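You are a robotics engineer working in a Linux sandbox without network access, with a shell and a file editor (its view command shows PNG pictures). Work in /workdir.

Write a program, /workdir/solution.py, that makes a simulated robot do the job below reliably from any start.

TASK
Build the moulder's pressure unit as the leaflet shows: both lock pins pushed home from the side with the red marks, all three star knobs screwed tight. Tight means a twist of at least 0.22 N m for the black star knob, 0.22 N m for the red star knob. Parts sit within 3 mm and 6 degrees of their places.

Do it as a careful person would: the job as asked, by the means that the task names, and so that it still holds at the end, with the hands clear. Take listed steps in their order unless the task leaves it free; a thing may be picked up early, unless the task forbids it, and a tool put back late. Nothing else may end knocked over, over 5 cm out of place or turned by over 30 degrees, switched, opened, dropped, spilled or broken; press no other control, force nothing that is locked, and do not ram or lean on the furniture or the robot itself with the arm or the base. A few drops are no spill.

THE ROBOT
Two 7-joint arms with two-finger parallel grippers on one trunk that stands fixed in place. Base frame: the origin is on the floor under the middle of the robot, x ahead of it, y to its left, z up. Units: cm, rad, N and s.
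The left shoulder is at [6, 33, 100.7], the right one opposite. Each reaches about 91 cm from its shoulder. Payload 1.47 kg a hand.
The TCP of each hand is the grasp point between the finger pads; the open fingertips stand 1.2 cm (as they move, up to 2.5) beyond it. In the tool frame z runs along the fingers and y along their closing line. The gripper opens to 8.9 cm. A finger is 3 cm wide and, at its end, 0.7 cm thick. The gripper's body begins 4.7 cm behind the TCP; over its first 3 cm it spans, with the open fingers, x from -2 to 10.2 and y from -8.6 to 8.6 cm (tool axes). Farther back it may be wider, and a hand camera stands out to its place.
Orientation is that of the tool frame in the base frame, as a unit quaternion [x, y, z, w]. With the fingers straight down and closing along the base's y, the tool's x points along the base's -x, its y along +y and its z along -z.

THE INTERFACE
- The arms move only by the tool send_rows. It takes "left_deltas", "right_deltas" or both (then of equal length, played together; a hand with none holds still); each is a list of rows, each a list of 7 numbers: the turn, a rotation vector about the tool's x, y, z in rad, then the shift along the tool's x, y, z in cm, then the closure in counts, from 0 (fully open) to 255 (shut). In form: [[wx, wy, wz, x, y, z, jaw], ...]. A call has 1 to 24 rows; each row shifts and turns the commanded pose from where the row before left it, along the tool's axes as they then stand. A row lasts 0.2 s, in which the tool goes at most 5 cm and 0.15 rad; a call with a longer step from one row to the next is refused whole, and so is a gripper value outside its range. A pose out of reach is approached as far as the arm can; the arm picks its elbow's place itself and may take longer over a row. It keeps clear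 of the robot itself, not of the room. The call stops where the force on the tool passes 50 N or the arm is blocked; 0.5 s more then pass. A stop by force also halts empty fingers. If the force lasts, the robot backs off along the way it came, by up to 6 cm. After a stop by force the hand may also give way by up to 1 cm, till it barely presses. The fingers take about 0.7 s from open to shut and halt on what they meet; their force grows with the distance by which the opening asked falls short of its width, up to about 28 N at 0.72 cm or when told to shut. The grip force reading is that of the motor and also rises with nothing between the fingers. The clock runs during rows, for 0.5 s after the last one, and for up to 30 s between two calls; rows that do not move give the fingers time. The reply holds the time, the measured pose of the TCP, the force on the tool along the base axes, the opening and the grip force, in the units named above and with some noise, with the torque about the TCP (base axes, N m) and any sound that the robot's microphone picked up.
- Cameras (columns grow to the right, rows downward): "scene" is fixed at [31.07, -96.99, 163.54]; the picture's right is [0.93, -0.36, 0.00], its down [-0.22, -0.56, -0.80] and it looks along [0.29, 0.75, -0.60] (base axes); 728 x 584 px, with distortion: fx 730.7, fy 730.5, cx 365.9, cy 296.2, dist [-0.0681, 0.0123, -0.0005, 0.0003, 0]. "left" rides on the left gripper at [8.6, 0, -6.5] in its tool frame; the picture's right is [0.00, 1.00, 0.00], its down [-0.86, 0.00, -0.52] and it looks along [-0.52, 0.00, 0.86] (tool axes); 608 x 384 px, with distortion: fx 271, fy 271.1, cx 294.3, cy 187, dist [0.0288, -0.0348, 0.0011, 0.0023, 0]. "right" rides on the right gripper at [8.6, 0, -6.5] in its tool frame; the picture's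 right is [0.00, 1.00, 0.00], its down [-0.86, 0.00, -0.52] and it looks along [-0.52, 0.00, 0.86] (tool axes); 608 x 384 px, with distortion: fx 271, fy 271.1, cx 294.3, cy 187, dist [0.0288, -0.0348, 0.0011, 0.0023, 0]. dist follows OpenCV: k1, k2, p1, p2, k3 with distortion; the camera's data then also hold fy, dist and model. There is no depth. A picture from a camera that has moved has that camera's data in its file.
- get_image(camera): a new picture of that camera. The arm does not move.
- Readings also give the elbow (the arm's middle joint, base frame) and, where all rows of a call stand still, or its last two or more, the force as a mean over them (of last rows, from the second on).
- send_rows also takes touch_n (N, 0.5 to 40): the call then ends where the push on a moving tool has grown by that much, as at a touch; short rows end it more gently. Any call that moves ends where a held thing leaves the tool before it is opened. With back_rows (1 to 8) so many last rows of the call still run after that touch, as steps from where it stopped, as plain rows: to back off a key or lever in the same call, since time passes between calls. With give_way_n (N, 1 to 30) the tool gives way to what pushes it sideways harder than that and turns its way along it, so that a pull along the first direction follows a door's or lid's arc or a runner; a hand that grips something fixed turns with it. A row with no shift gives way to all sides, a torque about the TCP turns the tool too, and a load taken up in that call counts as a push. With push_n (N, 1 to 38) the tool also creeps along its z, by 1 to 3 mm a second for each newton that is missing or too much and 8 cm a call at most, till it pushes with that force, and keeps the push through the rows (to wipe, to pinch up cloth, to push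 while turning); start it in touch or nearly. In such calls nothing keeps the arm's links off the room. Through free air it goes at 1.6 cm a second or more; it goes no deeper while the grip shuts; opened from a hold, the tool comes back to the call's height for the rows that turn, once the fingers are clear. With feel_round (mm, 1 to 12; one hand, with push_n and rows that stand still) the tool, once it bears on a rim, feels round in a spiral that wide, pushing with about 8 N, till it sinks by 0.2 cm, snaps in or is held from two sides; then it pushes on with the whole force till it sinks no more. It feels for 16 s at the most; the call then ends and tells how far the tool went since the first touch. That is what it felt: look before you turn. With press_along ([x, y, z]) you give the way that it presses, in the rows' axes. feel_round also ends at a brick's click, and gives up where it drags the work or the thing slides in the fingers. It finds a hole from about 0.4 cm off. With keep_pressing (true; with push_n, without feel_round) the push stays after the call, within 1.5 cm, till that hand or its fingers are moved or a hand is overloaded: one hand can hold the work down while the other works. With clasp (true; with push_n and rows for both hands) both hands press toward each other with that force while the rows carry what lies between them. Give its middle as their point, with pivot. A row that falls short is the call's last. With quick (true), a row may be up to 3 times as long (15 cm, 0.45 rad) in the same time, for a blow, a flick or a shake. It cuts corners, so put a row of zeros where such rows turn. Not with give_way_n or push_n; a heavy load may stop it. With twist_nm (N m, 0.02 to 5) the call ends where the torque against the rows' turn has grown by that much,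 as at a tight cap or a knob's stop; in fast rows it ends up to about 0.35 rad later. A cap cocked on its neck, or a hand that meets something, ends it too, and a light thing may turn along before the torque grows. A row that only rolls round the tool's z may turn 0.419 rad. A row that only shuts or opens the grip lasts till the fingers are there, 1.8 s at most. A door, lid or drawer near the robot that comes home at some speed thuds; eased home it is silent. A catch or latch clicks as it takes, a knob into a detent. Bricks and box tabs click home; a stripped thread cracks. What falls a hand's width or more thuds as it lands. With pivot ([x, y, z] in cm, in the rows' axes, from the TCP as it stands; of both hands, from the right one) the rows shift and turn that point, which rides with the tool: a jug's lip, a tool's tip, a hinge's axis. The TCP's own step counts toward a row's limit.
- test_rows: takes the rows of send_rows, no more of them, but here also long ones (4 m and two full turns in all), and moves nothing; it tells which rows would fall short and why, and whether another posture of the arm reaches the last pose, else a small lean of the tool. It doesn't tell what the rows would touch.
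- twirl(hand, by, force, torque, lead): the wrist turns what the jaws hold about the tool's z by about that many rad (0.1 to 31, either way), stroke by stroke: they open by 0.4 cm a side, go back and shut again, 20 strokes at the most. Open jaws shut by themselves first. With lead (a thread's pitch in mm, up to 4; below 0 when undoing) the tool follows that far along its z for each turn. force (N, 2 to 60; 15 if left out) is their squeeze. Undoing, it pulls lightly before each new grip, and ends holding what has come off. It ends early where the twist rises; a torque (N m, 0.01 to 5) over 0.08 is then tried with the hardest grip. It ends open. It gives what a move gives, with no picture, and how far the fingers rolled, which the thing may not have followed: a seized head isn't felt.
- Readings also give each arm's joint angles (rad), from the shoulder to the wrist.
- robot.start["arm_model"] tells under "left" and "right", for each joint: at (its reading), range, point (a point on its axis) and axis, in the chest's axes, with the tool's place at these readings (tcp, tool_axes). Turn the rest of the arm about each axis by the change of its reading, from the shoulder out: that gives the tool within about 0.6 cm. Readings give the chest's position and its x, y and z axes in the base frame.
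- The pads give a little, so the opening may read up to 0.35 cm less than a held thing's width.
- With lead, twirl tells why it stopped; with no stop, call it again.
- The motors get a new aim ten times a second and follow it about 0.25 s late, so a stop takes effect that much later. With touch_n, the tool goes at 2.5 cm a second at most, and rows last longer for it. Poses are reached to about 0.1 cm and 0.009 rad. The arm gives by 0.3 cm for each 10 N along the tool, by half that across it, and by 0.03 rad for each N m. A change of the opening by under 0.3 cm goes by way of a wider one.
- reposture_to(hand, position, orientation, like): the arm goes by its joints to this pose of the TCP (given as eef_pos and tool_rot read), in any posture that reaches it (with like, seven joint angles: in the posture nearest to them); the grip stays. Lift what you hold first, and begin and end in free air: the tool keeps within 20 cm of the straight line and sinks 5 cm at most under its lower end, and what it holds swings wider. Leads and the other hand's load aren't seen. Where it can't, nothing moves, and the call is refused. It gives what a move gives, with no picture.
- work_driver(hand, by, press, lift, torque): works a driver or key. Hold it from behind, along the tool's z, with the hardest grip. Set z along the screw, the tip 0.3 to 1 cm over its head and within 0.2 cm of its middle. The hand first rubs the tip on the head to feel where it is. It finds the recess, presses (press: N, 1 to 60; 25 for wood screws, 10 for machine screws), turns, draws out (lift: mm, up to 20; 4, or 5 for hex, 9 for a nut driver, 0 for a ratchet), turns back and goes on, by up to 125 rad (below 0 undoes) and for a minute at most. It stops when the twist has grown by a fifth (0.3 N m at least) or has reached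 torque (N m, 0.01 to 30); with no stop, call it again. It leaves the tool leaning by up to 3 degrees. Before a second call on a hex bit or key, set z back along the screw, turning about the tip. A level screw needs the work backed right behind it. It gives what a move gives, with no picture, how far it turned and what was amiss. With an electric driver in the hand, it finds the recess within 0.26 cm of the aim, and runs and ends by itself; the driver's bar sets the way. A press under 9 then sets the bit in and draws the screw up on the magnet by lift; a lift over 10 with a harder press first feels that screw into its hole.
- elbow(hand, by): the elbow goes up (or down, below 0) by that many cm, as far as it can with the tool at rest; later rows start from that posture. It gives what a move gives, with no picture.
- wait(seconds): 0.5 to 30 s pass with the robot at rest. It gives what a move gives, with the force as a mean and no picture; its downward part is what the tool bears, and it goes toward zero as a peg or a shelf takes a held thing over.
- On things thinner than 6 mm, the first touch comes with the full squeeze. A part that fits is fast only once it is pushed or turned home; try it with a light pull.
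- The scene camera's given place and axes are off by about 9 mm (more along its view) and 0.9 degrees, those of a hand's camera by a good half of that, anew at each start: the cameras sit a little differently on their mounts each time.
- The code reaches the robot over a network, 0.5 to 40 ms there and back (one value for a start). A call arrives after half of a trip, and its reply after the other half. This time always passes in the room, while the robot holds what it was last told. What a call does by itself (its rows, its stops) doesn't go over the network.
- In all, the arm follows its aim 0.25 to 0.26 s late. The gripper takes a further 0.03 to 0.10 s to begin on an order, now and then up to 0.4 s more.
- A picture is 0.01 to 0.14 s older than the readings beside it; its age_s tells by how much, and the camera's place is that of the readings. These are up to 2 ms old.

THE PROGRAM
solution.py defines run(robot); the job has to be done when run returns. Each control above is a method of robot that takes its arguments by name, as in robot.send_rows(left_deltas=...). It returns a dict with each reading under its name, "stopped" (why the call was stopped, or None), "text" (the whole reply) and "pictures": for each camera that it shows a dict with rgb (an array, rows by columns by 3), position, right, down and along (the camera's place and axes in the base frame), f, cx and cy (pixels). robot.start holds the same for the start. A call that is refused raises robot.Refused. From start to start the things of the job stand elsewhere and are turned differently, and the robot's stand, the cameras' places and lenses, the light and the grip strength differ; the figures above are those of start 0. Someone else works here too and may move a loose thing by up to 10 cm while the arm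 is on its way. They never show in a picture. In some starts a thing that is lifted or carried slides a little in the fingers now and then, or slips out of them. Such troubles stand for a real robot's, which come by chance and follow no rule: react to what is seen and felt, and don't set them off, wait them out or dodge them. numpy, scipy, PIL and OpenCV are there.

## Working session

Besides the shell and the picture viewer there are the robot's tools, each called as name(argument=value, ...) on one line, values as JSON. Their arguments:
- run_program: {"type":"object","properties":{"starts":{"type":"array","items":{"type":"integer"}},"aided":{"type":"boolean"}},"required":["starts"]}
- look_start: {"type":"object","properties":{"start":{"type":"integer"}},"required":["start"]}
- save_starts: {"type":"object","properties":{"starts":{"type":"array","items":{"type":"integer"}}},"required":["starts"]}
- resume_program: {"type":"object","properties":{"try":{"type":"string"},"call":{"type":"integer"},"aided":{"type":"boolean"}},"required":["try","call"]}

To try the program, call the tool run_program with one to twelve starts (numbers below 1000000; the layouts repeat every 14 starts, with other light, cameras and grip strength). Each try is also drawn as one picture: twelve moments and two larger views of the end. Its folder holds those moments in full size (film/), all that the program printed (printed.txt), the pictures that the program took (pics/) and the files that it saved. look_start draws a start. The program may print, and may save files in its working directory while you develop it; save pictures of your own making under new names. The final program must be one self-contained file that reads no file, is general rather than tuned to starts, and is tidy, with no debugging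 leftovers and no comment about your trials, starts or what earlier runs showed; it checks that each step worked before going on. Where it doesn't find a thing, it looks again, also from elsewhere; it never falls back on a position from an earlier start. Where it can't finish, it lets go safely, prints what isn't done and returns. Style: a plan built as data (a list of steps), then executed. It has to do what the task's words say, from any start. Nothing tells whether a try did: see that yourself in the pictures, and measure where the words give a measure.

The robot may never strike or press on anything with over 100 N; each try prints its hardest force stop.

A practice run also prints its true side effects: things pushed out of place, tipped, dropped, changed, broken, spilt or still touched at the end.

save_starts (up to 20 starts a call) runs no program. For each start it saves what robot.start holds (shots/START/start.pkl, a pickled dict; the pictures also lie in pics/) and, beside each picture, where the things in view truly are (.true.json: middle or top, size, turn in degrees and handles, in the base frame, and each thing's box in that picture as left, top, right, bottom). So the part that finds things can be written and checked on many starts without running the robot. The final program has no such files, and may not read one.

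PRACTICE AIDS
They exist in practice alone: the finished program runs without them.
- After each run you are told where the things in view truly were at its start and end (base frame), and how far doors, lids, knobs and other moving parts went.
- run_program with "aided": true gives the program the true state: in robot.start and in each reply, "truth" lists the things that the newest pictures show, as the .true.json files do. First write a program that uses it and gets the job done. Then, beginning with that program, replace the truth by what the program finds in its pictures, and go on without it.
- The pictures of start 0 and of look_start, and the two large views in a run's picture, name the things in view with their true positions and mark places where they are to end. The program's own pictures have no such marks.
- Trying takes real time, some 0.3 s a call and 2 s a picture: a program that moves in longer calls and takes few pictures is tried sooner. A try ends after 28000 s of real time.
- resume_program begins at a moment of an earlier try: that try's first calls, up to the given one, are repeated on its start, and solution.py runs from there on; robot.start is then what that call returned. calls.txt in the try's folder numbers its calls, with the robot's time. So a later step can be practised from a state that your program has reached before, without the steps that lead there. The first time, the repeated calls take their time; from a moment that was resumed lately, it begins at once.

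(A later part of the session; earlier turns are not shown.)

```bash
cd /workdir; cat src/g_planner*
```

```text
# ---------------------------------------------------------------- choosing grips and paths

RELEASE_GAP, STAND_OFF = 1.0, 6.0
HANDY, LEAST_ROOM, GRAZE = 2.5, 0.35, 0.1
COST = operator.attrgetter("cost")
STROKE = 5.2
CARRY_STAGE, CARRY_HEIGHT, EDGE_MARGIN = 9.0, 4.2, 13.0
ASIDE = (0, -0.7, 0.7, -1.1, 1.1)


@dataclass(eq=False)
class Grips:
    """Ways to hold a part across one width: tool poses in the part's frame, and what speaks against each.
    The fingers come to the part opened by gap."""
    width: float
    poses: np.ndarray
    costs: np.ndarray
    gap: float = 1.8


def grips(width, closing, centres, depths, alongs=(0,), rolls=(0,), spins=(0,), cost=0.0, gap=1.8):
    """All leans of the fingers round some points of a part; deep and square grips near the first point cost least."""
    poses, costs = [], []
    for spin, centre, roll, tilt, depth, along in itertools.product(spins, centres, rolls, range(-180, 180, 10), depths, alongs):
        lean = turn(Z, spin) @ frame(centre, X if closing[2] else -Z, closing) @ turn(X, roll) @ turn(Y, tilt)
        poses.append(lean @ shift(along, 0, depth - tip_reach(width)))
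        shallow = (depths[0] - depth) / max(depths[0], 0.5)
        costs.append(cost + 0.5 * shallow + 0.4 * along ** 2 + abs(roll) / 15 + 0.1 * math.dist(centre, centres[0]))
    return Grips(width, np.array(poses), np.array(costs), gap)


def on_axis(*heights):
    return [(0, 0, z) for z in heights]


def bar_grips(offsets, most_strain):
    """The bar may lie at the edge of reach, so the fingers may be rolled round it and bite with their corners.
    It swings unless they bear on enough of it, near its middle."""
    poses, costs = [], []
    for x, roll, tilt, bite in itertools.product(offsets, range(-21, 22, 3), range(-50, 51, 10), (1.4, 1.0, 0.85, 0.7, 0.6, 0.5)):
        (sin_roll, sin_tilt), (cos_roll, cos_tilt) = np.abs(np.sin(np.radians([roll, tilt]))), np.cos(np.radians([roll, tilt]))
        strain = (abs(x) + 0.5) * max(sin_tilt * cos_tilt / bite, 1 / 3)
        if strain < most_strain:
            sink = (bite - 0.5 + 1.65 * sin_roll) / cos_roll - 1.5 * sin_tilt
            lean = frame((x, 0, 0.5), -Z, Y) @ turn(X, roll) @ shift(np.clip(tilt / 25, -1, 1), 0, sink) @ turn(Y, tilt)
            poses.append(lean @ shift(z=-tip_reach(3.3)))
            costs.append(2 / bite - 2.4 + 1.2 * strain + abs(roll) / 30)
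    return Grips(3.3, np.array(poses), np.array(costs), 1.1)


def usual_grips(kind):
    if kind is UPRIGHT:
        return [grips(width, closing, on_axis(6.0), (1.3, 0.6), ASIDE[:3]) for width, closing in ((1.8, X), (2.6, Y))]
    if kind is PIN:
        return [grips(1.4, Y, on_axis(0.6), (0.9, 0.6, 0.35), ASIDE)]
    if kind is GUIDE:
        return [grips(1.6, X, [(0, y, 1.6) for y in (0, -2, 2, -3, 3, -4, 4)], (1.2, 0.7, 0.3), rolls=(0, -10, 10))]
    if kind is PLATE:
        return [grips(2.37, Y, on_axis(3.0), (0.9, 0.5, 0.2), ASIDE[:3], spins=range(0, 180, 15))]
    if kind is SLEEVE:
        return [grips(1.8, Y, on_axis(1.5), (1.0, 0.6, 0.3), ASIDE)]
    if kind is BAR:
        return [bar_grips((0, -1, 1, -2, 2), 1.3)]
    if kind is WASHER:
        return [grips(2.6, Y, on_axis(0.25), (0.6, 0.35, 0.15, 0.03), ASIDE)]
    return [grips(4.15, Y, on_axis(2.0), (1.2, 0.7, 0.4), (0, -0.5, 0.5)), grips(2.0, Y, on_axis(0.6), (0.7, 0.4), ASIDE[1:], cost=0.5)]


def other_grips(kind):
    """Grips for a part that lies awkwardly."""
    if kind is UPRIGHT:
        return [grips(width, closing, on_axis(5, 6.3, 3.5, 2, 1), (1.0, 0.5, 0.1), ASIDE) for width, closing in ((1.8, X), (2.6, Y))]
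    if kind is PIN:
        return [grips(0.56, Y, on_axis(2.9, 3.7, 4.5), (0.6, 0.3, 0.15), ASIDE, cost=1),
                *(grips(5.3, closing, on_axis(2.65), (0.6, 0.25), ASIDE[:3], cost=1) for closing in (Z, -Z))]
    if kind is GUIDE:
        return [grips(2.18, Z, [(0, y, 1.09) for y in (0, -2, 2, -3.5, 3.5, -4.7, 4.7, -5.7, 5.7)], (0.6, 0.2, -0.2, -0.5))]
    if kind is PLATE:
        return [grips(0.75, Y, on_axis(6.5, 7.5), (1.2, 0.6), spins=range(0, 180, 15), cost=1)]
    if kind is SLEEVE:
        return [grips(SLEEVE_LENGTH, Z, on_axis(SLEEVE_LENGTH / 2), (0.7, 0.3), ASIDE[:3], cost=1)]
    if kind is WASHER:
        return [grips(2.6, Y, on_axis(0.25), (0.1, 0), (-1.3, 1.3), cost=1)]
    return [bar_grips((-3, 3, -4, 4), 1.7)] if kind is BAR else []


@functools.cache
def grips_for(kind):
    """The usual grips; then, at more cost, the others, and all of them with the fingers barely open."""
    usual, other = usual_grips(kind), other_grips(kind)
    return usual + [replace(g, costs=g.costs + 1.5) for g in other] + [replace(g, costs=g.costs + 2.5, gap=0.6) for g in usual + other]


@functools.cache
def pushes():
    """Tool poses, in a pin's frame, in which the shut fingers touch its head from behind with their foremost edge.
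    They touch it low, lest they ride over it and tip it."""
    poses, costs = [], []
    for spin, lean, low in itertools.product((0, 90, 180, 270), (-40, -30, -20, -10, *range(0, 61, 5)), (0.35, 0.15, -0.05)):
        edge = shift(x=-low) @ frame((0, 0, 0), -X, Y) @ turn(Y, lean)
        poses.append(edge @ shift(-0.8 if spin % 180 else -1.5, 0, -tip_reach(0)) @ turn(Z, spin))
        costs.append(2 * (0.35 - low) + abs(lean - 15) / 40 + 2 * (lean < 0))
    return Grips(0.1, np.array(poses), np.array(costs), 0.0)


@functools.cache
def presses():
    """Tool poses in which the shut fingers stand on the origin with a corner."""
    tips, poses = np.array(list(itertools.product((-1.5, 1.5), (-0.75, 0.75), [tip_reach(0)]))), []
    for towards, tilt, spin in itertools.product(range(0, 360, 20), (4, 12, 22, 35, 50), range(0, 360, 30)):
        lean = leaning((0, 0, 0), towards, tilt) @ turn(Z, spin)
        corners = apply(lean, tips)
        poses += [moved(lean, -corner) for corner in corners if corner[2] < corners[:, 2].min() + 0.01]
    return Grips(0.1, np.array(poses), np.zeros(len(poses)), 0.0)


@functools.cache
def hand_points(opening, corners_only=False):
    """Points on the hand, and the room that each should keep: the more, the farther from the fingertips, and most
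    before the lens."""
    shapes = (finger_shape(opening), 0.6), (housing_shape(), 1.2)
    signs = np.array([[1, 1, 1], [1, -1, 1], [-1, 1, 1], [-1, -1, 1]])
    points = np.vstack([(s.centres[~s.round, None] + s.halves[~s.round, None] * signs).reshape(-1, 3) if corners_only
                        else s.skin(spacing) for s, spacing in shapes])
    wanted = np.interp(-points[:, 2], [-1, 0, 4.7, 12, 24], [0.45, 0.5, 1.2, 1.5, 3.0])
    return np.vstack([points, apply(CAMERA, 0.5 * Z)]), np.append(wanted, 6.0)


def backed(tool, distance):
    return tool @ shift(z=-distance)


def cheapest(rough, exact, most=100, best=(np.inf, None)):
    """The cost and result of the best choice; exact(index) gives both, and a cost no lower than the rough one."""
    for index in np.argsort(rough)[:most]:
        if rough[index] >= best[0]:
            break
        best = min(best, exact(index), key=FIRST)
    return best


@dataclass
class Carry:
    """How an arm takes a part (grip: the tool in the part's frame) and how its tool stands when the part is home."""
    cost: float
    arm: Arm
    part: Body
    grips: Grips
    grip: np.ndarray
    goal: np.ndarray


@dataclass
class Leg:
    """A carry on a part's way, to its own seat or to a stopover; with no stop, the part is dragged or shoved."""
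    cost: float
    stop: Seat
    carry: Carry


class Planner:
    def __init__(self, scene):
        self.scene = scene
        self.picks = {}

    def room(self, tools, opening, skip=None, load=None, extra=0.0):
        """The least room round the hand and its load at the tool poses, as a share of what they should keep."""
        points, wanted = hand_points(round(opening, 1))
        if load is not None:
            points = np.vstack([points, apply(load.local, load.kind.skin)])
            wanted = np.pad(wanted, (0, len(load.kind.skin)), constant_values=1.0)
        return (self.scene.distance(apply_each(np.reshape(tools, (-1, 4, 4)), points) + GRAZE * Z, skip) / (wanted + extra)).min()

    def awkwardness(self, arm, tools, width, gap):
        """What speaks against each tool pose: its lean, the arm's stretch, and things near the hand."""
        flat = tools.reshape(-1, 4, 4)
        lift, roll = np.degrees(np.arcsin(flat[:, 2, :2].clip(-1, 1))).T
        spare = arm.spare_reach(flat)
        wrist = angle_between(np.cross(Z, flat[:, :3, 1]), (flat[:, :3, 3] - arm.shoulder) * [1, 1, 0])
        costs = ((lift - 20) / 35) ** 2 + (roll / 25) ** 2 + (np.maximum(4 - spare, 0) / 4) ** 2 + (wrist / 160) ** 4
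        possible = np.flatnonzero((flat[:, 2, 2] < -0.3) & (spare > 0.5) & (np.abs(roll) < 40))
        points, wanted = hand_points(round(width + gap, 1), True)
        points = apply_each(flat[possible], points + (tip_reach(width) - tip_reach(width + gap)) * Z)
        room = (self.scene.distance(points + GRAZE * Z) / wanted).min(1)
        result = np.full(len(flat), np.inf)
        result[possible] = costs[possible] + np.where(room < LEAST_ROOM, np.inf, np.maximum(0, 1 - room))
        result[possible] += 0.15 * self.scene.behind_board(points).max(1)
        return result.reshape(tools.shape[:-2])

    def best_pose(self, arm, tools, rough, width, gap, path, part=None, most=6):
        """The cost and index of the best tool pose that the arm reaches, and can come to or leave along a path of
        shifts with the fingers at width, and along its z with the fingers opened by gap. Strikes out poses that fail."""
        def exact(index):
            tool = tools[index]
            holding = [moved(tool, offset) for offset in (np.zeros(3), *path)]
            leaving = [backed(tool, share * STAND_OFF) for share in (0, 0.25, 0.6, 1)]
            room = self.room(leaving, width + gap)
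            if room < LEAST_ROOM or self.room(holding, width, part) < 0 or not arm.solve([tool, holding[-1], leaving[-1]])[1].all():
                rough[index] = np.inf
            return rough[index] + 0.6 * max(0, 0.9 - room), index

        return cheapest(rough, exact, most)

    def seat_poses(self, seat):
        """The poses in which a part is let go at a seat, and shifts back from there along its way."""
        place, way = self.scene.locate(seat)
        return place @ seat.kind.alike, [-share * (seat.depth + 1 - seat.short) * way for share in (0.5, 1)]

    def pick_costs(self, arm, part, choices):
        """The tool poses of some grips on a part as it lies, by grip and by like turn, and what speaks against each."""
        key = arm, choices, part.local.tobytes()
        if key not in self.picks:
            level = frame(part.local[:3, 3], part.local[:3, 2], np.cross(Z, part.local[:3, 2]) + 0.05 * Y)
            tools = (level if part.kind.round else part.local) @ part.kind.alike @ choices.poses[:, None]
            self.picks[key] = tools, self.awkwardness(arm, tools, choices.width, choices.gap)
        return self.picks[key]

    def carry(self, arms, part, seat, limit=np.inf):
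        """The best way to bring a part to a seat in one grip, at less cost than the limit; or None."""
        (homes, path), best = self.seat_poses(seat), (limit, None)
        for choices, arm in itertools.product(grips_for(part.kind), arms):
            if choices.costs.min() >= best[0]:
                continue
            (picks, pick_costs), places = self.pick_costs(arm, part, choices), homes @ choices.poses[:, None]
            usable = choices.costs + pick_costs.min(1) < best[0]
            place_costs = np.full(places.shape[:2], np.inf)
            with self.scene.without(part):
                place_costs[usable] = self.awkwardness(arm, places[usable], choices.width, RELEASE_GAP)

            def exact(g):
                pick_cost, i = self.best_pose(arm, picks[g], pick_costs[g], choices.width, choices.gap, [2 * Z], part)
                if i is not None:
                    with self.scene.without(part):
                        place_cost, j = self.best_pose(arm, places[g], place_costs[g], choices.width, RELEASE_GAP, path)
                    if j is not None:
                        cost = choices.costs[g] + pick_cost + place_cost
                        return cost, Carry(cost, arm, part, choices, inverse(part.local) @ picks[g, i], places[g, j])
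                return np.inf, None

            best = cheapest(choices.costs + pick_costs.min(1) + place_costs.min(1), exact, best=best)
        return best[1]

    def goal(self, arm, seat):
        """The best tool pose in which the part in the hand is at a seat, or None."""
        homes, path = self.seat_poses(seat)
        tools = homes @ inverse(arm.held.local)
        rough = self.awkwardness(arm, tools, arm.held_width, RELEASE_GAP)
        index = self.best_pose(arm, tools, rough, arm.held_width, RELEASE_GAP, path)[1]
        return None if index is None else tools[index]

    def push(self, arms, pin, seat):
        """The best way to push a pin home with shut fingers, or None."""
        home, way = pin.parent.pose_in() @ seat.home, self.scene.locate(seat)[1]
        choices, found = pushes(), []
        path = [-back * way for back in (1.5, seat.short + 1.5)]
        tools = (home @ PIN.alike @ choices.poses[:, None]).reshape(-1, 4, 4)
        for arm in arms:
            with self.scene.without(pin):
                rough = self.awkwardness(arm, tools, choices.width, 0) + np.repeat(choices.costs, len(PIN.alike))
                cost, index = self.best_pose(arm, tools, rough, choices.width, 0, path, most=48)
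            if index is not None:
                found.append(Carry(cost, arm, pin, choices, inverse(home) @ tools[index], tools[index]))
        return min(found, key=COST, default=None)

    def over_knob(self, arms, centre):
        """The arm and tool pose, as upright as can be, from which a knob's star can be turned far."""
        for tilt in range(0, 19, 3):
            tools = [backed(leaning(centre, arm.bearing(centre), tilt), tip_reach(4.15) - 1.0) for arm in arms]
            spare = [arm.spare_reach(np.array([tool, backed(tool, STAND_OFF)])).min() for arm, tool in zip(arms, tools)]
            if max(spare) > 0.7:
                return arms[np.argmax(spare)], tools[np.argmax(spare)] @ turn(Z, -np.degrees(STROKE / 2))
        raise Trouble("the knob is out of reach")

    def free_seats(self, arms, part):
        """Seats on the board with room for the part and a hand: a list for each way of lying and spot. The handiest
        come first, then those that both arms reach."""
        kind, board = part.kind, self.scene.board.local
        skins = {body: apply(inverse(board) @ body.pose_in(), body.kind.skin) for body in self.scene.bodies if body is not part}
        things = KDTree(np.vstack([*skins.values(), BOARD.skin[BOARD.skin[:, 2] > 0]])[:, :2])
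        spots = np.stack(np.meshgrid(np.arange(-36, 37, 2.0), np.arange(-12, 13, 2.0), [0]), -1).reshape(-1, 3)
        places, by_bed = apply(board, spots), KDTree(skins[self.scene.one(BED)]).query(spots)[0]
        stretch = np.abs([np.linalg.norm((places - arm.shoulder)[:, :2], axis=1) - 62 for arm in arms])
        far = np.linalg.norm(places - part.pose_in()[:3, 3], axis=1)
        rough = 0.2 * stretch.min(0) + 0.1 * stretch.max(0) + np.maximum(0, 9 - by_bed) + 0.05 * far
        for rest in kind.rests:
            lays = np.array([turn(Z, yaw) @ kind.lying(rest) for yaw in range(0, rest[2], 45)])
            outlines = spots[:, None, None, :2] + apply_each(lays, spread_out(kind.skin, 40))[..., :2]
            free = things.query(outlines)[0].min(2)
            costs = rough[:, None] + np.where(free > 1, 3 * np.maximum(0, 4 - free), np.inf)
            for _ in range(4):
                best = costs.min(1).argmin()
                yield [Seat(kind, BOARD, moved(lay, spots[best]), 0, lean=lean)
                       for lay in lays[costs[best] < costs[best].min() + 5] for lean in kind.leans]
                costs += np.where(np.linalg.norm(spots - spots[best], axis=1) < 8, np.inf, 0.2 * stretch.max(0))[:, None]

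    def onward_cost(self, arms, part, lay, seat, limit):
        """What the carry to a seat would cost if the part lay otherwise."""
        lay, part.local = part.local, lay
        carry = self.carry(arms, part, seat, limit)
        part.local = lay
        return carry.cost if carry else np.inf

    def drags(self, arms, bar, seat):
        """Legs that draw the bar lengthwise by its leading end, to where its middle is easier to hold."""
        ends, top = bar_grips((-11.5, -10, 10, 11.5), 9), BAR.skin[BAR.skin[:, 2] > 0.9]
        tools = (bar.local @ BAR.alike @ ends.poses[:, None]).reshape(-1, 4, 4)
        for arm, slide in itertools.product(arms, (-16, -12, -8, 8, 12, 16)):
            offset = slide * bar.local[:3, 0] * [1, 1, 0]
            if self.scene.distance(apply(bar.local, top) + offset + 0.15 * Z, bar).min() > 0.9:
                rough = self.awkwardness(arm, tools, ends.width, ends.gap) + np.repeat(ends.costs, len(BAR.alike))
                rough[(tools - bar.local)[:, :3, 3] @ offset < 0] = np.inf
                cost, index = self.best_pose(arm, tools, rough, ends.width, ends.gap, [offset / 2, offset], bar, 200)
                if index is not None:
                    onward = self.onward_cost(arms, bar, moved(bar.local, offset - 0.3 * Z), seat, np.inf)
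                    carry = Carry(cost, arm, bar, ends, inverse(bar.local) @ tools[index], moved(tools[index], offset))
                    yield Leg(onward + 0.2 * cost - 1.5, None, carry)

    def shove(self, arms, part):
        """The best way to push a part with shut fingers, or to draw it along under them, to where it has more room; or None."""
        scene, skin = self.scene, apply(part.local, part.kind.skin)
        middle = skin.mean(0)
        things = np.vstack([apply(body.pose_in(), body.kind.skin) for body in scene.bodies if body is not part])
        things = KDTree(things[things[:, 2] > skin[:, 2].min() + 0.3, :2])
        lengthwise = np.linalg.svd((skin - middle)[:, :2], full_matrices=False)[2][0]
        angles = np.r_[yaw_of(scene.one(BED).local) + np.arange(0, 360, 30),
                       np.degrees(math.atan2(*lengthwise[::-1])) + np.arange(0, 360, 90)]
        offsets = np.array([length * heading(angle) for angle in angles for length in (2, 4, 7)])

        def drawback(offset):
            end = middle + offset
            track = skin + np.linspace(0, 1, 12)[1:, None, None] * offset + 0.3 * Z
            if scene.distance(track, part).min() < -0.15 or end[0] < min(WORKSPACE[0, 0] + 7, middle[0]):
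                return np.inf
            room = np.minimum(things.query((skin + offset)[:, :2])[0], 3)
            stretch = min(np.linalg.norm((end - arm.shoulder)[:2]) for arm in arms)
            return 12 - 2 * room.mean() - 2 * room.min() + 0.1 * np.linalg.norm(offset) + 0.5 * max(0, stretch - 68)

        rough = np.array([drawback(offset) for offset in offsets])

        def behind(way):
            across = np.cross(way, Z)
            strip = skin[np.abs((skin - middle) @ across) < 0.8]
            rear = strip[strip @ way < (strip @ way).min() + 0.3].mean(0)
            return [frame(rear - back * way + aside * across, way, across) @ turn(Z, roll)
                    for back, aside, roll in itertools.product((0.6, 1.2), (0, -0.6, 0.6), (0, -20, 20))]

        def above(way):
            spots = [middle + 0.9 * apply(turn(Z, angle), way) for angle in (0, -70, 70)]
            return [pose(skin[np.argmax(skin[:, 2] - 2 * np.linalg.norm((skin - spot)[:, :2], axis=1))] + 0.6 * Z) for spot in spots]

        def exact(index):
            way, found = unit(offsets[index]), []
            methods = [(pushes(), behind(way), 0.8 * way)] + [(presses(), above(way), -0.6 * Z)] * int(np.ptp(skin[:, 2]) < 3)
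            for arm, (choices, starts, lead) in itertools.product(arms, methods):
                tools = (np.array(starts)[:, None] @ choices.poses).reshape(-1, 4, 4)
                path = [lead + share * offsets[index] for share in (0, 0.25, 0.5, 0.75, 1)]
                costs = self.awkwardness(arm, tools, choices.width, 0) + np.tile(choices.costs, len(starts))
                cost, i = self.best_pose(arm, tools, costs, choices.width, 0, path, part, 60)
                if i is not None:
                    cost = rough[index] + 0.3 * cost
                    found.append((cost, Carry(cost, arm, part, choices, inverse(part.local) @ tools[i], moved(tools[i], path[-1]))))
            return min(found, key=FIRST, default=(np.inf, None))

        return cheapest(rough, exact, 24)[1]

    def stopovers(self, arms, part, seat, limit):
        """Legs that carry a part to a free spot, to be taken anew from there; the handiest first."""
        for stops in self.free_seats(arms, part):
            carries = {stop: carry for stop in stops if (carry := self.carry(arms, part, stop, limit + 1))}
            for stop, carry in sorted(carries.items(), key=lambda item: item[1].cost):
                onward = self.onward_cost(arms, part, self.scene.board.local @ stop.home, seat, min(limit, 2 * HANDY))
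                yield Leg(max(onward, carry.cost - 1), stop, carry)

    def next_leg(self, arms, parts, seat):
        """The best next leg for one of the parts on its way to a seat."""
        self.picks.clear()
        direct = min(filter(None, (self.carry(arms, part, seat) for part in parts)), key=COST, default=None)
        part, best = (direct.part, Leg(direct.cost - 1.5, seat, direct)) if direct else (parts[0], Leg(np.inf, None, None))
        if best.cost > HANDY and part.kind is BAR:
            best = min([best, *self.drags(arms, part, seat)], key=COST)
        detours = itertools.islice(self.stopovers(arms, part, seat, best.cost), 16)
        while best.cost > HANDY + 0.5 * (best.stop is not seat) and (leg := next(detours, None)):
            best = min(best, leg, key=COST) if best.carry else leg
        best.carry = best.carry or self.shove(arms, part)
        if best.carry is None:
            raise Trouble(f"there is no way to take the {part.kind.name}")
        return best

    def raised(self, arm, tool, rise, like=None):
        """A reachable pose so far above the tool, drawn back as far as is needed; and its joint angles."""
        inward = unit((arm.shoulder - tool[:3, 3]) * [1, 1, 0])
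        tools = np.array([moved(tool, rise * Z + back * inward) for back in np.linspace(0, 0.8 * rise, 7)])
        joints, reached = arm.solve(tools, like)
        depth = self.scene.behind_board(apply_each(tools, hand_points(FULL_OPENING, True)[0])).max(1)
        index = np.argmin(np.where(reached, depth + 0.01 * np.arange(7), np.inf))
        return (tools[index], joints[index]) if reached.any() else None

    def is_clear(self, arm, first, last, samples):
        """Whether the hand and its load keep well clear of things as the joints go from one posture to another."""
        path = arm.forward(np.linspace(first, last, samples))[0]
        low = apply_each(path, hand_points(round(arm.opening, 1), True)[0])[..., 2].min()
        return low > BOARD_TOP + (3.0 if arm.held else 7.0) and all(
            self.room(tools, arm.opening, load=arm.held, extra=1.8) > 1 for tools in (path[[0, -1]], path))

    def route(self, arm, target):
        """Poses with their joint angles: one to rise to, and those to swing through to above the target."""
        rises = (0, 3, 6, 10, 14, 19)
        starts = [self.raised(arm, arm.aim, rise, arm.joints) for rise in rises]
        ends = [self.raised(arm, target, rise) for rise in rises]
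        for a, b in sorted(itertools.product(range(len(rises)), repeat=2), key=sum):
            if starts[a] and ends[b] and self.is_clear(arm, starts[a][1], ends[b][1], 30):
                return self.low_route(arm, starts[:a + 1], ends[:b + 1]) if arm.held else [starts[a], ends[b]]
        raise Trouble(f"the {arm.side} arm has no free path")

    def low_route(self, arm, starts, ends):
        """A route for a load, made from the clear one between the last of the starts and of the ends. It goes in short
        stages, low and away from the table's edge, so that a part that slips stays on the table."""
        count = int(gap(starts[-1][0], ends[-1][0])[0] / CARRY_STAGE) + 2
        postures = np.linspace(starts[-1][1], ends[-1][1], count)[1:-1]
        stages = [starts[-1], *zip(arm.forward(postures)[0], postures), ends[-1]]
        inland = self.scene.board.local[0, 3] + TABLE_ROUND_BOARD[0, 0] + EDGE_MARGIN

        def variants(tool, posture):
            tools = np.array([moved(tool, (ahead, 0, -down)) for ahead in (0, 3, 6) for down in np.arange(0, 16, 1.5)])
            joints, reached = arm.solve(tools, posture)
            x, _, z = apply_each(tools @ arm.held.local, arm.held.kind.skin).min(1).T
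            risk = z + 1.5 * np.maximum(inland - x, 0)
            better = reached & (risk < risk[0]) & (z > BOARD_TOP + CARRY_HEIGHT)
            return [(tools[i], joints[i]) for i in np.argsort(risk, kind="stable") if better[i]]

        def joins(stage, other):
            return gap(stage[0], other[0])[0] < 1.5 * CARRY_STAGE and self.is_clear(arm, stage[1], other[1], 7)

        for k, choices in 2 * list(enumerate([starts, *itertools.starmap(variants, stages[1:-1]), ends])):
            neighbours = stages[:k][-1:] + stages[k + 1:k + 2]
            stages[k] = next((choice for choice in choices if choice and all(joins(choice, other) for other in neighbours)), stages[k])
        return stages

    def viewpoints(self, arm, point):
        """Tool poses from which the camera sees a point from different sides."""
        found = []
        for bearing, tilt in ((0, 12), (-65, 35), (65, 35), (0, 52), (-35, 48), (35, 48)):
            lean = leaning((0, 0, 0), arm.bearing(point) + bearing, tilt)
            camera = lean @ CAMERA
            tools = np.array([moved(lean, point - distance * camera[:3, 2] - camera[:3, 3]) for distance in (27, 29, 32)])
            found += [tool for tool in tools[arm.solve(tools)[1]] if self.room(tool, FULL_OPENING, extra=2.0) > 1][:1]
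        return found
```

```bash
cd /workdir; cat src/f_scene*
```

```text
# ---------------------------------------------------------------- the things on the table

WORKSPACE = np.array([[48.0, 100.0], [-52.0, 72.0]])
TABLE_ROUND_BOARD = np.array([[-19.6, 28.0], [-55.0, 55.0]])
LIKELY, CREDIBLE, SURE = 0.3, 0.45, 0.62

# How far a part may be from its seat: turns (degrees) about and shifts (cm) along its own axes.
PLAY = {BED: ([0, 0, 0.3], [0.1, 0.1, 0.05]), PLATE: ([0, 0, 0.4], [0.06, 0.15, 0.02]), BAR: ([0, 0, 0.2], [0.05, 0.05, 0.02]),
        UPRIGHT: ([0.2, 0.2, 0.5], [0.03, 0.03, 0]), PIN: ([0, 0, 0], [0.02, 0.02, 0.15]), GUIDE: ([0, 0, 0.2], [0.03, 0.03, 0])}


def ranks(merit, traits):
    """The rank by merit of each item among those with the same rounded traits."""
    groups = np.unique(np.rint(traits) + 0.0, axis=0, return_inverse=True)[1].ravel()
    order = np.lexsort((-merit, groups))
    return (np.arange(len(order)) - np.searchsorted(groups[order], groups[order]))[np.argsort(order)]


class Hunt:
    """A random search for the poses of a thing that best suit some views: lying in its usual ways, or (for a share
    of the tries) tumbled anyhow onto what is under it."""
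    CELL = 0.4

    def __init__(self, scene, kind, sights, area, tumbled=0.6):
        self.kind, self.sights, self.tumbled, self.area = kind, sights, tumbled, area
        self.random, self.hull = np.random.default_rng(0), spread_out(kind.skin, 60)
        grid = np.stack(np.meshgrid(*[np.arange(*limits, self.CELL) for limits in area], indexing="ij"), -1)
        spots = grid.reshape(-1, 2)
        layers = [[body for body in scene.bodies if body.pose_in()[2, 3] < top] for top in (BOARD_TOP + SHOULDER, np.inf)]
        self.grounds = np.array([scene.ground(spots, filter(None, [scene.board, *bodies])).reshape(grid.shape[:2]) for bodies in layers])
        self.grounds = ndimage.minimum_filter(self.grounds, (1, 2, 2))
        self.core = kind.shape.centres[0]
        seeds = np.column_stack([np.tile(spots, (4, 1)), np.tile(self.grounds.ravel(), 2)])
        seeds[:, 2] += np.repeat([0.2, 1.0], len(seeds) // 2) * self.random.uniform(0.3, 1 + 0.6 * min(kind.shape.radius, 5), len(seeds))
        odds = sights.mean(seeds, lambda view: view.likeness(kind.colour)) ** 3 * (scene.behind_board(seeds) < 3)
        self.seeds = seeds[odds > 0.03]
        self.odds = odds[odds > 0.03] * (0.02 + sights.mean(self.seeds, sights.clutter) * (kind.shape.halves[0, :2].min() < 2))

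    def clearance(self, poses):
        """How high each pose is above the nearer of the two grounds: without the bar's storey, and with it."""
        points = apply_each(poses, self.hull)
        cells = np.clip(np.rint((points[..., :2] - self.area[:, 0]) / self.CELL).astype(int), 0, np.array(self.grounds.shape[1:]) - 1)
        low, high = (points[..., 2] - self.grounds[:, cells[..., 0], cells[..., 1]]).min(2)
        return np.where(np.abs(high) < np.abs(low), high, low)

    def sown(self, count):
        """Random poses on the ground at spots of the right colour, and which of them may tumble."""
        free = self.random.random(count) < self.tumbled
        lays = np.array([rest[0][:3, :3] for rest in self.kind.rests])[self.random.integers(len(self.kind.rests), size=count)]
        leans = self.random.normal(size=(count, 3)) * (free * self.random.choice([0.1, 0.4, 1.5], count))[:, None]
        poses = np.tile(np.eye(4), (count, 1, 1))
        poses[:, :3, :3] = rotation(np.outer(self.random.uniform(0, 2 * np.pi, count), Z)) @ rotation(leans) @ lays
        poses[:, :3, 3] = self.random.choice(self.seeds, count, p=self.odds / self.odds.sum()) - poses[:, :3, :3] @ self.core
        poses[:, 2, 3] -= self.clearance(poses)
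        return poses, free

    def varied(self, poses, free, size):
        """The poses, each shifted and turned a little at random, and a few turned end for end."""
        steps = size * self.random.normal(size=(len(poses), 6)) * (self.random.random((len(poses), 6)) < 0.6)
        steps[~free] *= [0, 0, 1, 1, 1, 0]
        middles, poses = poses[:, :3] @ np.r_[self.core, 1], poses.copy()
        poses[:, :3, :3] = rotation(1.3 * steps[:, :3] / self.kind.shape.radius) @ poses[:, :3, :3]
        poses[free & (self.random.random(len(poses)) < 0.1), :3, 1:3] *= -1
        poses[:, :3, 3] = middles + steps[:, 3:] - poses[:, :3, :3] @ self.core
        clearance = self.clearance(poses)
        poses[:, 2, 3] += np.where(free, clearance.clip(-0.15, 0.4), 0) - clearance
        return poses

    def leads(self):
        """Spot by spot, the best poses found."""
        if not len(self.seeds):
            return
        poses, free = self.sown(40000)
        keep = np.argsort(-self.sights.colours(self.kind, poses, 8, 4))[:8000]
        poses, free = poses[keep], free[keep]
        for blur, count, size in ((4, 300, 0.5), (4, 150, 0.4), (3, 100, 0.3), (2, 60, 0.2), (1.5, 40, 0.12), (1, 40, 0)):
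            poses = self.kind.righted(poses)
            merit = self.sights.colours(self.kind, poses) * (0.1 + self.sights.edges(self.kind, poses, blur)) * np.where(free, 0.92, 1)
            spots = poses[:, :3] @ np.r_[self.core, 1]
            merit *= ((spots[:, :2] > self.area[:, 0]) & (spots[:, :2] < self.area[:, 1])).all(1)
            keep = np.flatnonzero(ranks(merit, np.column_stack([spots / 1.5, 1.4 * poses[:, :3, 2], free])) == 0)
            keep = keep[np.argsort(-merit[keep] / (1 + 6 * ranks(merit[keep], spots[keep, :2] / 8) / count))[:count]]
            poses, free, merit = poses[keep], free[keep], merit[keep]
            if size:
                brood = np.tile(np.arange(len(poses)), 3000 // count)
                poses, free = np.vstack([poses, self.varied(poses[brood], free[brood], size)]), np.r_[free, free[brood]]
        while len(poses):
            here = np.linalg.norm((poses - poses[0])[:, :2] @ np.r_[self.core, 1], axis=1) < 1 + 0.5 * self.kind.shape.radius
            good = here & (merit >= 0.7 * merit[0])
            yield [*poses[good & ~free][:2], *poses[good & free][:4]]
            poses, free, merit = poses[~here], free[~here], merit[~here]


class Scene:
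    """Where everything is believed to be."""

    def __init__(self):
        self.board = None
        self.bodies = []

    def one(self, kind):
        return self.board if kind is BOARD else next(body for body in self.bodies if body.kind is kind)

    def loose(self, kind):
        return [body for body in self.bodies if body.kind is kind and body.parent is None]

    @contextlib.contextmanager
    def without(self, part):
        bodies, self.bodies = self.bodies, [body for body in self.bodies if body is not part]
        try:
            yield
        finally:
            self.bodies = bodies

    def locate(self, seat):
        """The pose in which a part is let go at a seat, and the way into it, in the room."""
        host = self.one(seat.host).pose_in()
        return host @ seat.let_go, host[:3, :3] @ seat.way

    def distance(self, points, skip=None):
        """How far points are from the table and what is on it; exact up to a few centimetres."""
        x, y, z = flat = np.ascontiguousarray(points.reshape(-1, 3).T, np.float32)
        nearest = z - TABLE_TOP
        for body in filter(None, [self.board, *self.bodies]):
            if body is not skip and not isinstance(body.parent, Arm):
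                shape, T = body.kind.shape, body.pose_in()
                middle, reach = apply(T, shape.middle).tolist(), (np.abs(T[:3, :3]) @ (shape.high - shape.middle) + 5).tolist()
                near = np.flatnonzero((np.abs(x - middle[0]) < reach[0]) & (np.abs(y - middle[1]) < reach[1]) & (z < middle[2] + reach[2]))
                if len(near):
                    nearest[near] = np.minimum(nearest[near], shape.distance((T[:3, :3].T @ (flat[:, near] - T[:3, 3:])).T))
        return nearest.reshape(points.shape[:-1])

    def behind_board(self, points):
        """How deep points are in the space where the leaflet leans."""
        x, y, z = np.moveaxis(points if self.board is None else apply(inverse(self.board.local), points), -1, 0)
        return np.zeros_like(x) if self.board is None else np.maximum(0, np.minimum(y - 17.5 - 0.47 * (z + 1), 28 - np.abs(x)))

    def ground(self, spots, bodies=()):
        """The height of the table, the board or the bodies at each spot (x, y)."""
        points = np.column_stack([spots, np.full(len(spots), TABLE_TOP)])
        if self.board is None:
            return np.full(len(spots), BOARD_TOP)
        on_board = (np.abs(apply(inverse(self.board.local), points)[:, :2]) < BOARD.shape.high[:2]).all(1)
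        heights = np.where(on_board, BOARD_TOP, TABLE_TOP)
        for body in bodies:
            T, shape = body.pose_in(), body.kind.shape
            eye = T[:3, 3] + 1000 * Z
            near, back = passing(shape, T, eye, unit(points - eye)), inverse(T)
            if len(near):
                entry = shape.entry(apply(back, eye), apply(back, points[near])).min(0)
                heights[near] = np.maximum(heights[near], eye[2] + entry * (TABLE_TOP - eye[2]))
        return heights

    def lies_flat(self, kind, T):
        """Whether a thing at a pose lies on something in one of its usual ways."""
        usual = np.array([rest[0] for rest in kind.rests] + list(kind.holders))
        lean = np.abs(np.arcsin(usual[:, 2, :3].clip(-1, 1)) - np.arcsin(T[2, :3].clip(-1, 1)))[:, 2 * kind.round:]
        return lean.max(1).min() < 0.03 and abs(self.distance(apply(T, kind.skin)).min()) < 0.18

    def is_on_bed(self, part):
        return (np.abs(apply(inverse(self.one(BED).local) @ part.local, part.kind.skin)) < BED.shape.high)[:, :2].all(1).any()

    def is_borne(self, kind, T):
        """Whether the weight of a thing at a pose is over the points at which it touches other things."""
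        points = apply(T, kind.skin)
        distances = self.distance(points)
        touching = points[distances < 0.4, :2].astype(np.float32)
        return abs(distances.min()) < 0.4 and cv2.pointPolygonTest(cv2.convexHull(touching), points.mean(0)[:2].tolist(), True) > -0.6

    def best_of(self, kind, starts, sights):
        """The body that fits the views best from any of these poses, and its rating."""
        closest = closest_views(sights.views, apply(starts[0], kind.shape.middle))

        def fitted(start, flat, count=2, jump=5 + int(kind.shape.radius), reaches=(3,)):
            body, (lean, rise) = Body(kind, start), (0.5, 0.06) if flat else (5, 0.5)
            slack = body.slack([lean, lean, 6], [0.4, 0.4, rise], pose(apply(start, kind.shape.middle)))
            fit(closest[:count], [body], {body: slack}, self.bodies, (jump,), reaches)
            support, shown = edge_support(closest[:count], [body], self.bodies)
            odds = (1 if flat else 0.92) * (1 if self.is_borne(kind, body.local) else 0.7) * shown / (shown + 6)
            return odds * support * np.sqrt(sights.colours(kind, body.local[None])[0]), body.local, flat

        rivals = [fitted(T @ turn(Z, spin), self.lies_flat(kind, T)) for T in starts for spin in kind.spins]
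        _, T, flat = max(rivals, key=FIRST)
        rivals += [fitted(T @ pose(slide), flat) for slide in kind.slides]
        finalists = sorted(rivals, key=FIRST)[-3:]
        rating, T, _ = max((fitted(T, flat, 4, 4, (3, 2, 1.5, 1.5)) for _, T, flat in finalists), key=FIRST)
        return Body(kind, T), rating

    def search(self, kind, views, expected=(), favour=0.15, near=None, rounds=3):
        """The likeliest thing of a kind in the views (and near a point), other than the known bodies; and its rating.
        The expected poses are tried first, and with some favour."""
        table = self.board.local[:2, 3:] + TABLE_ROUND_BOARD
        area = table if near is None else np.clip(near[:2, None] + np.array([-14, 14]), table[:, :1], table[:, 1:])
        sights, best = Sights(views, [self.board, *self.bodies]), (None, 0.0)

        def leads():
            for T in expected:
                yield [T], favour, [body for body in self.bodies if body.kind is kind]
            hunt = Hunt(self, kind, sights, area)
            for _ in range(rounds):
                for starts in itertools.islice(hunt.leads(), 4):
                    yield starts, 0.0, self.bodies

        for starts, bonus, others in leads():
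            body, rating = self.best_of(kind, starts, sights)
            if rating + bonus > best[1] and not any(overlap(body, other) for other in others):
                best = body, rating + bonus
                if rating > SURE:
                    break
        return best

    def keep_up(self, views):
        """Follow the loose things that the views show; someone may have moved them."""
        for body in [body for body in self.bodies if body.parent is None]:
            riders = [other for other in self.bodies if other.rides_on(body)]
            fit(views, riders, {body: body.slack([0, 0, 0.5], [0.1, 0.1, 0.01])}, self.bodies, reaches=(3, 2))
            support, shown = edge_support(views, riders, self.bodies)
            if body.kind is not BED and shown > 30 and support < 0.25:
                with self.without(body):
                    found, rating = self.search(body.kind, views, near=body.local[:3, 3], rounds=1)
                body.local = found.local if rating > CREDIBLE else body.local

    def find_board(self, views):
        spots = np.stack(np.meshgrid(*[np.arange(*limits, 0.5) for limits in WORKSPACE], [BOARD_TOP]), -1)[:, :, 0]
        blue = Sights(views, ()).mean(spots.reshape(-1, 3), lambda view: view.likeness("blue"))
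        blue = ndimage.binary_opening(blue.reshape(spots.shape[:2]) > 0.5, iterations=2)
        if blue.sum() < 2000:
            raise Trouble("the board is not in sight")
        centre, size, yaw = cv2.minAreaRect(spots[blue][:, :2].astype(np.float32))
        yaw = (yaw + 90 * (size[0] < size[1])) % 180 - 180
        self.board = Body(BOARD, shift(*centre, BOARD_TOP) @ turn(Z, yaw))
        fit(views, [self.board], {self.board: self.board.slack([0, 0, 2], [1, 1, 0])}, self.bodies, (12,), (5, 3, 2, 2))

    def find_pad(self, views):
        """Roughly where the bed's pad is."""
        starts = next(Hunt(self, PAD, Sights(views, ()), WORKSPACE, tumbled=0).leads(), None)
        if starts is None:
            raise Trouble("the bed is not in sight")
        return Body(PAD, starts[0])

    def calibrate(self, views, pad):
        """Find how the cameras sit on the hands, and the bed, from views of the bed."""
        views = [view for view in views if np.linalg.norm(view.camera[:3, 3] - pad.local[:3, 3]) < 42]

        def mounts():
            return {view.arm.camera: view.arm.camera.slack([0.7] * 3, [0.6] * 3) for view in views}

        fit(views, [pad], {**mounts(), pad: pad.slack([0, 0, 3], [1, 1, 0])}, reaches=(20, 14, 8, 5, 3))
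        beds = pad.local @ PAD.alike
        bed = Body(BED, beds[Sights(views, ()).colours(BED, beds).argmax()])
        fit(views, [bed], {**mounts(), bed: bed.slack([0, 0, 3], [1, 1, 0.02])}, reaches=(3, 2, 1.5, 1.5, 1.5))
        if min(edge_support([view for view in views if view.arm.camera is camera], [bed], ())[0] for camera in mounts()) < 0.45:
            raise Trouble("the views of the bed do not agree")
        return bed

    def add_parts(self, views):
        for kind in PARTS:
            for number in range(kind.count):
                body, rating = self.search(kind, views, [self.board.local @ T for T in kind.holders[number:number + 1]])
                if rating > CREDIBLE:
                    self.bodies.append(body)

    def unit(self):
        return [body for body in self.bodies if body.rides_on(self.one(BED))]

    def track_unit(self, view, cm=0.3, degrees=1.0):
        """Fit the bed and the parts on it to a view; returns how well the view bears them out."""
        bed, members = self.one(BED), self.unit()
        fit([view], members, {bed: bed.slack([0, 0, degrees], [cm, cm, 0.02])}, self.bodies, (int(20 * cm), 4), (2,))
        slacks = {body: body.slack(*PLAY[body.kind], body.pose_in()) for body in members if body.kind in PLAY}
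        fit([view], members, slacks, self.bodies, reaches=(2, 1.5, 1.5))
        return edge_support([view], members, self.bodies)[0]

    def find_unit(self, views):
        """Find the bed, with the parts on it, round where it was."""
        bed, steps = self.one(BED), np.arange(-12, 12.1, 0.6)
        top, before = next((body for body in self.unit() if body.kind is PLATE), Body(PAD, FLAT)), bed.local
        poses = np.array([shift(x, y) for x, y in itertools.product(steps, steps)])[:, None] @ before
        poses = (poses @ np.array([turn(Z, yaw) for yaw in range(-24, 25, 4)])).reshape(-1, 4, 4)
        sights = Sights(views, [body for body in self.bodies if not body.rides_on(bed)])
        bed.local = poses[sights.colours(top.kind, poses @ top.local).argmax()]
        for view in views:
            self.track_unit(view, 0.8, 3.0)
        if edge_support(views, self.unit(), self.bodies)[0] < 0.45:
            bed.local = before
            raise Trouble("the unit is nowhere to be seen")

    def showing(self, part, eye):
        """The share of a part that other things leave to be seen from a point."""
        points = apply(part.pose_in(), part.kind.skin)
        hidden = np.zeros(len(points), bool)
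        for body in self.bodies:
            if body is not part:
                back = inverse(body.pose_in())
                hidden |= body.kind.shape.hides(apply(back, eye), apply(back, points))
        return 1 - hidden.mean()

    def track(self, view, part, about, trials, sights=None):
        """Fit a part to a view, from each of some (start, degrees, cm, handicap) with that slack about a frame;
        returns how well the view bears out the best of them."""
        found = []
        for (start, degrees, cm, handicap), spin in itertools.product(trials, part.kind.spins):
            part.local = start @ turn(Z, spin)
            slack = joined(part.slack(degrees, cm, about), part.slack([0, 0, 8 * part.kind.round], [0, 0, 0], part.pose_in()))
            fit([view], [part], {part: slack}, self.bodies, (int(3 + 30 * max(cm)), 4), (3, 2, 1.5, 1.5))
            support = edge_support([view], [part], self.bodies)[0]
            if sights:
                support *= min(1, 0.3 + sights.colours(part.kind, part.pose_in()[None], least=1)[0])
            found.append((support - handicap, support, part.local))
        _, support, part.local = max(found, key=FIRST)
        return support

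    def track_held(self, view, part, doubtful=False):
        """Fit a part in the hand, where it was or where it may have slid or swung. A picture tells little of its
        distance."""
        sight = apply(part.pose_in(view), part.kind.shape.middle) - view.camera[:3, 3]
        pinch = shift(z=tip_reach(view.arm.opening) - 0.6)
        about, before = frame(apply(view.tool @ pinch, (0, 0, 0)), sight, view.tool[:3, 1]), part.local
        down = -view.tool[2, :3] * [1, 0, 1]
        trials = [(before, [0.7, 0.7, 0.7], [0.12, 0.06, 0.05], 0), (before, [4, 7, 4], [0.6, 0.1, 0.15], 0.08)]
        slid = [moved(before, slide * down) for slide in np.arange(0.3, 3.1, 0.3)]
        trials += [(start, [1, 2, 1], [0.15, 0.06, 0.1], 0.1) for start in slid if is_pinched(part.kind, start, view.arm.opening)]
        support = self.track(view, part, about, trials)
        if doubtful or support < 0.45:
            along = before[:3, np.argmax(part.kind.shape.high)]
            slides = [0.8 * down, *np.outer(np.arange(-2, 3) * part.kind.shape.radius / 4, along)]
            starts = [moved(pinch @ turn(Y, swing) @ inverse(pinch) @ before, slide) for swing in range(-60, 61, 15) for slide in slides]
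            trials = [(start, [3, 7, 3], [0.6, 0.1, 0.4], 0.12) for start in starts]
            support = self.track(view, part, about, [(part.local, [0.3] * 3, [0.03] * 3, 0), *trials])
        return support

    def track_placed(self, view, part, seat):
        """Fit a part that has been let go: where it should be, nearby, or anywhere on the way into its seat."""
        trials = [(part.local, [1, 1, 1], [0.1, 0.1, 0.1], 0), (part.local, [5, 5, 3], [0.5, 0.5, 0.5], 0.08)]
        trials += [(part.kind.nearest_like(seat.drawn_out(out), part.local), [3, 3, 2], [0.2, 0.2, 0.2], 0.1)
                   for out in np.arange(0, seat.depth, 0.5)]
        sights = Sights([view], [body for body in self.bodies if body is not part])
        return self.track(view, part, pose(apply(part.pose_in(), part.kind.shape.middle)), trials, sights)


def is_pinched(kind, T, opening):
    """Whether a thing at a pose in the tool's frame touches both pads."""
    x, y, z = apply(T, kind.skin).T
    y = y[(np.abs(x) < 1.7) & (z < tip_reach(opening) + 0.2)]
    return len(y) > 0 and np.ptp(y) > opening - 0.5


def overlap(a, b):
    """Whether two bodies are deep in each other."""
    return b.kind.shape.distance(apply(inverse(b.pose_in()) @ a.pose_in(), np.vstack([a.kind.skin, a.kind.shape.centres]))).min() < -0.23


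def closest_views(views, point):
    """The views, with those that show a point first and the closest foremost."""
    def hidden(view):
        return not (view.project(point[None], 10)[2][0] and view.meet(point[None], ())[0] > 1)

    return sorted(views, key=lambda view: (hidden(view), np.linalg.norm(view.camera[:3, 3] - point)))
```

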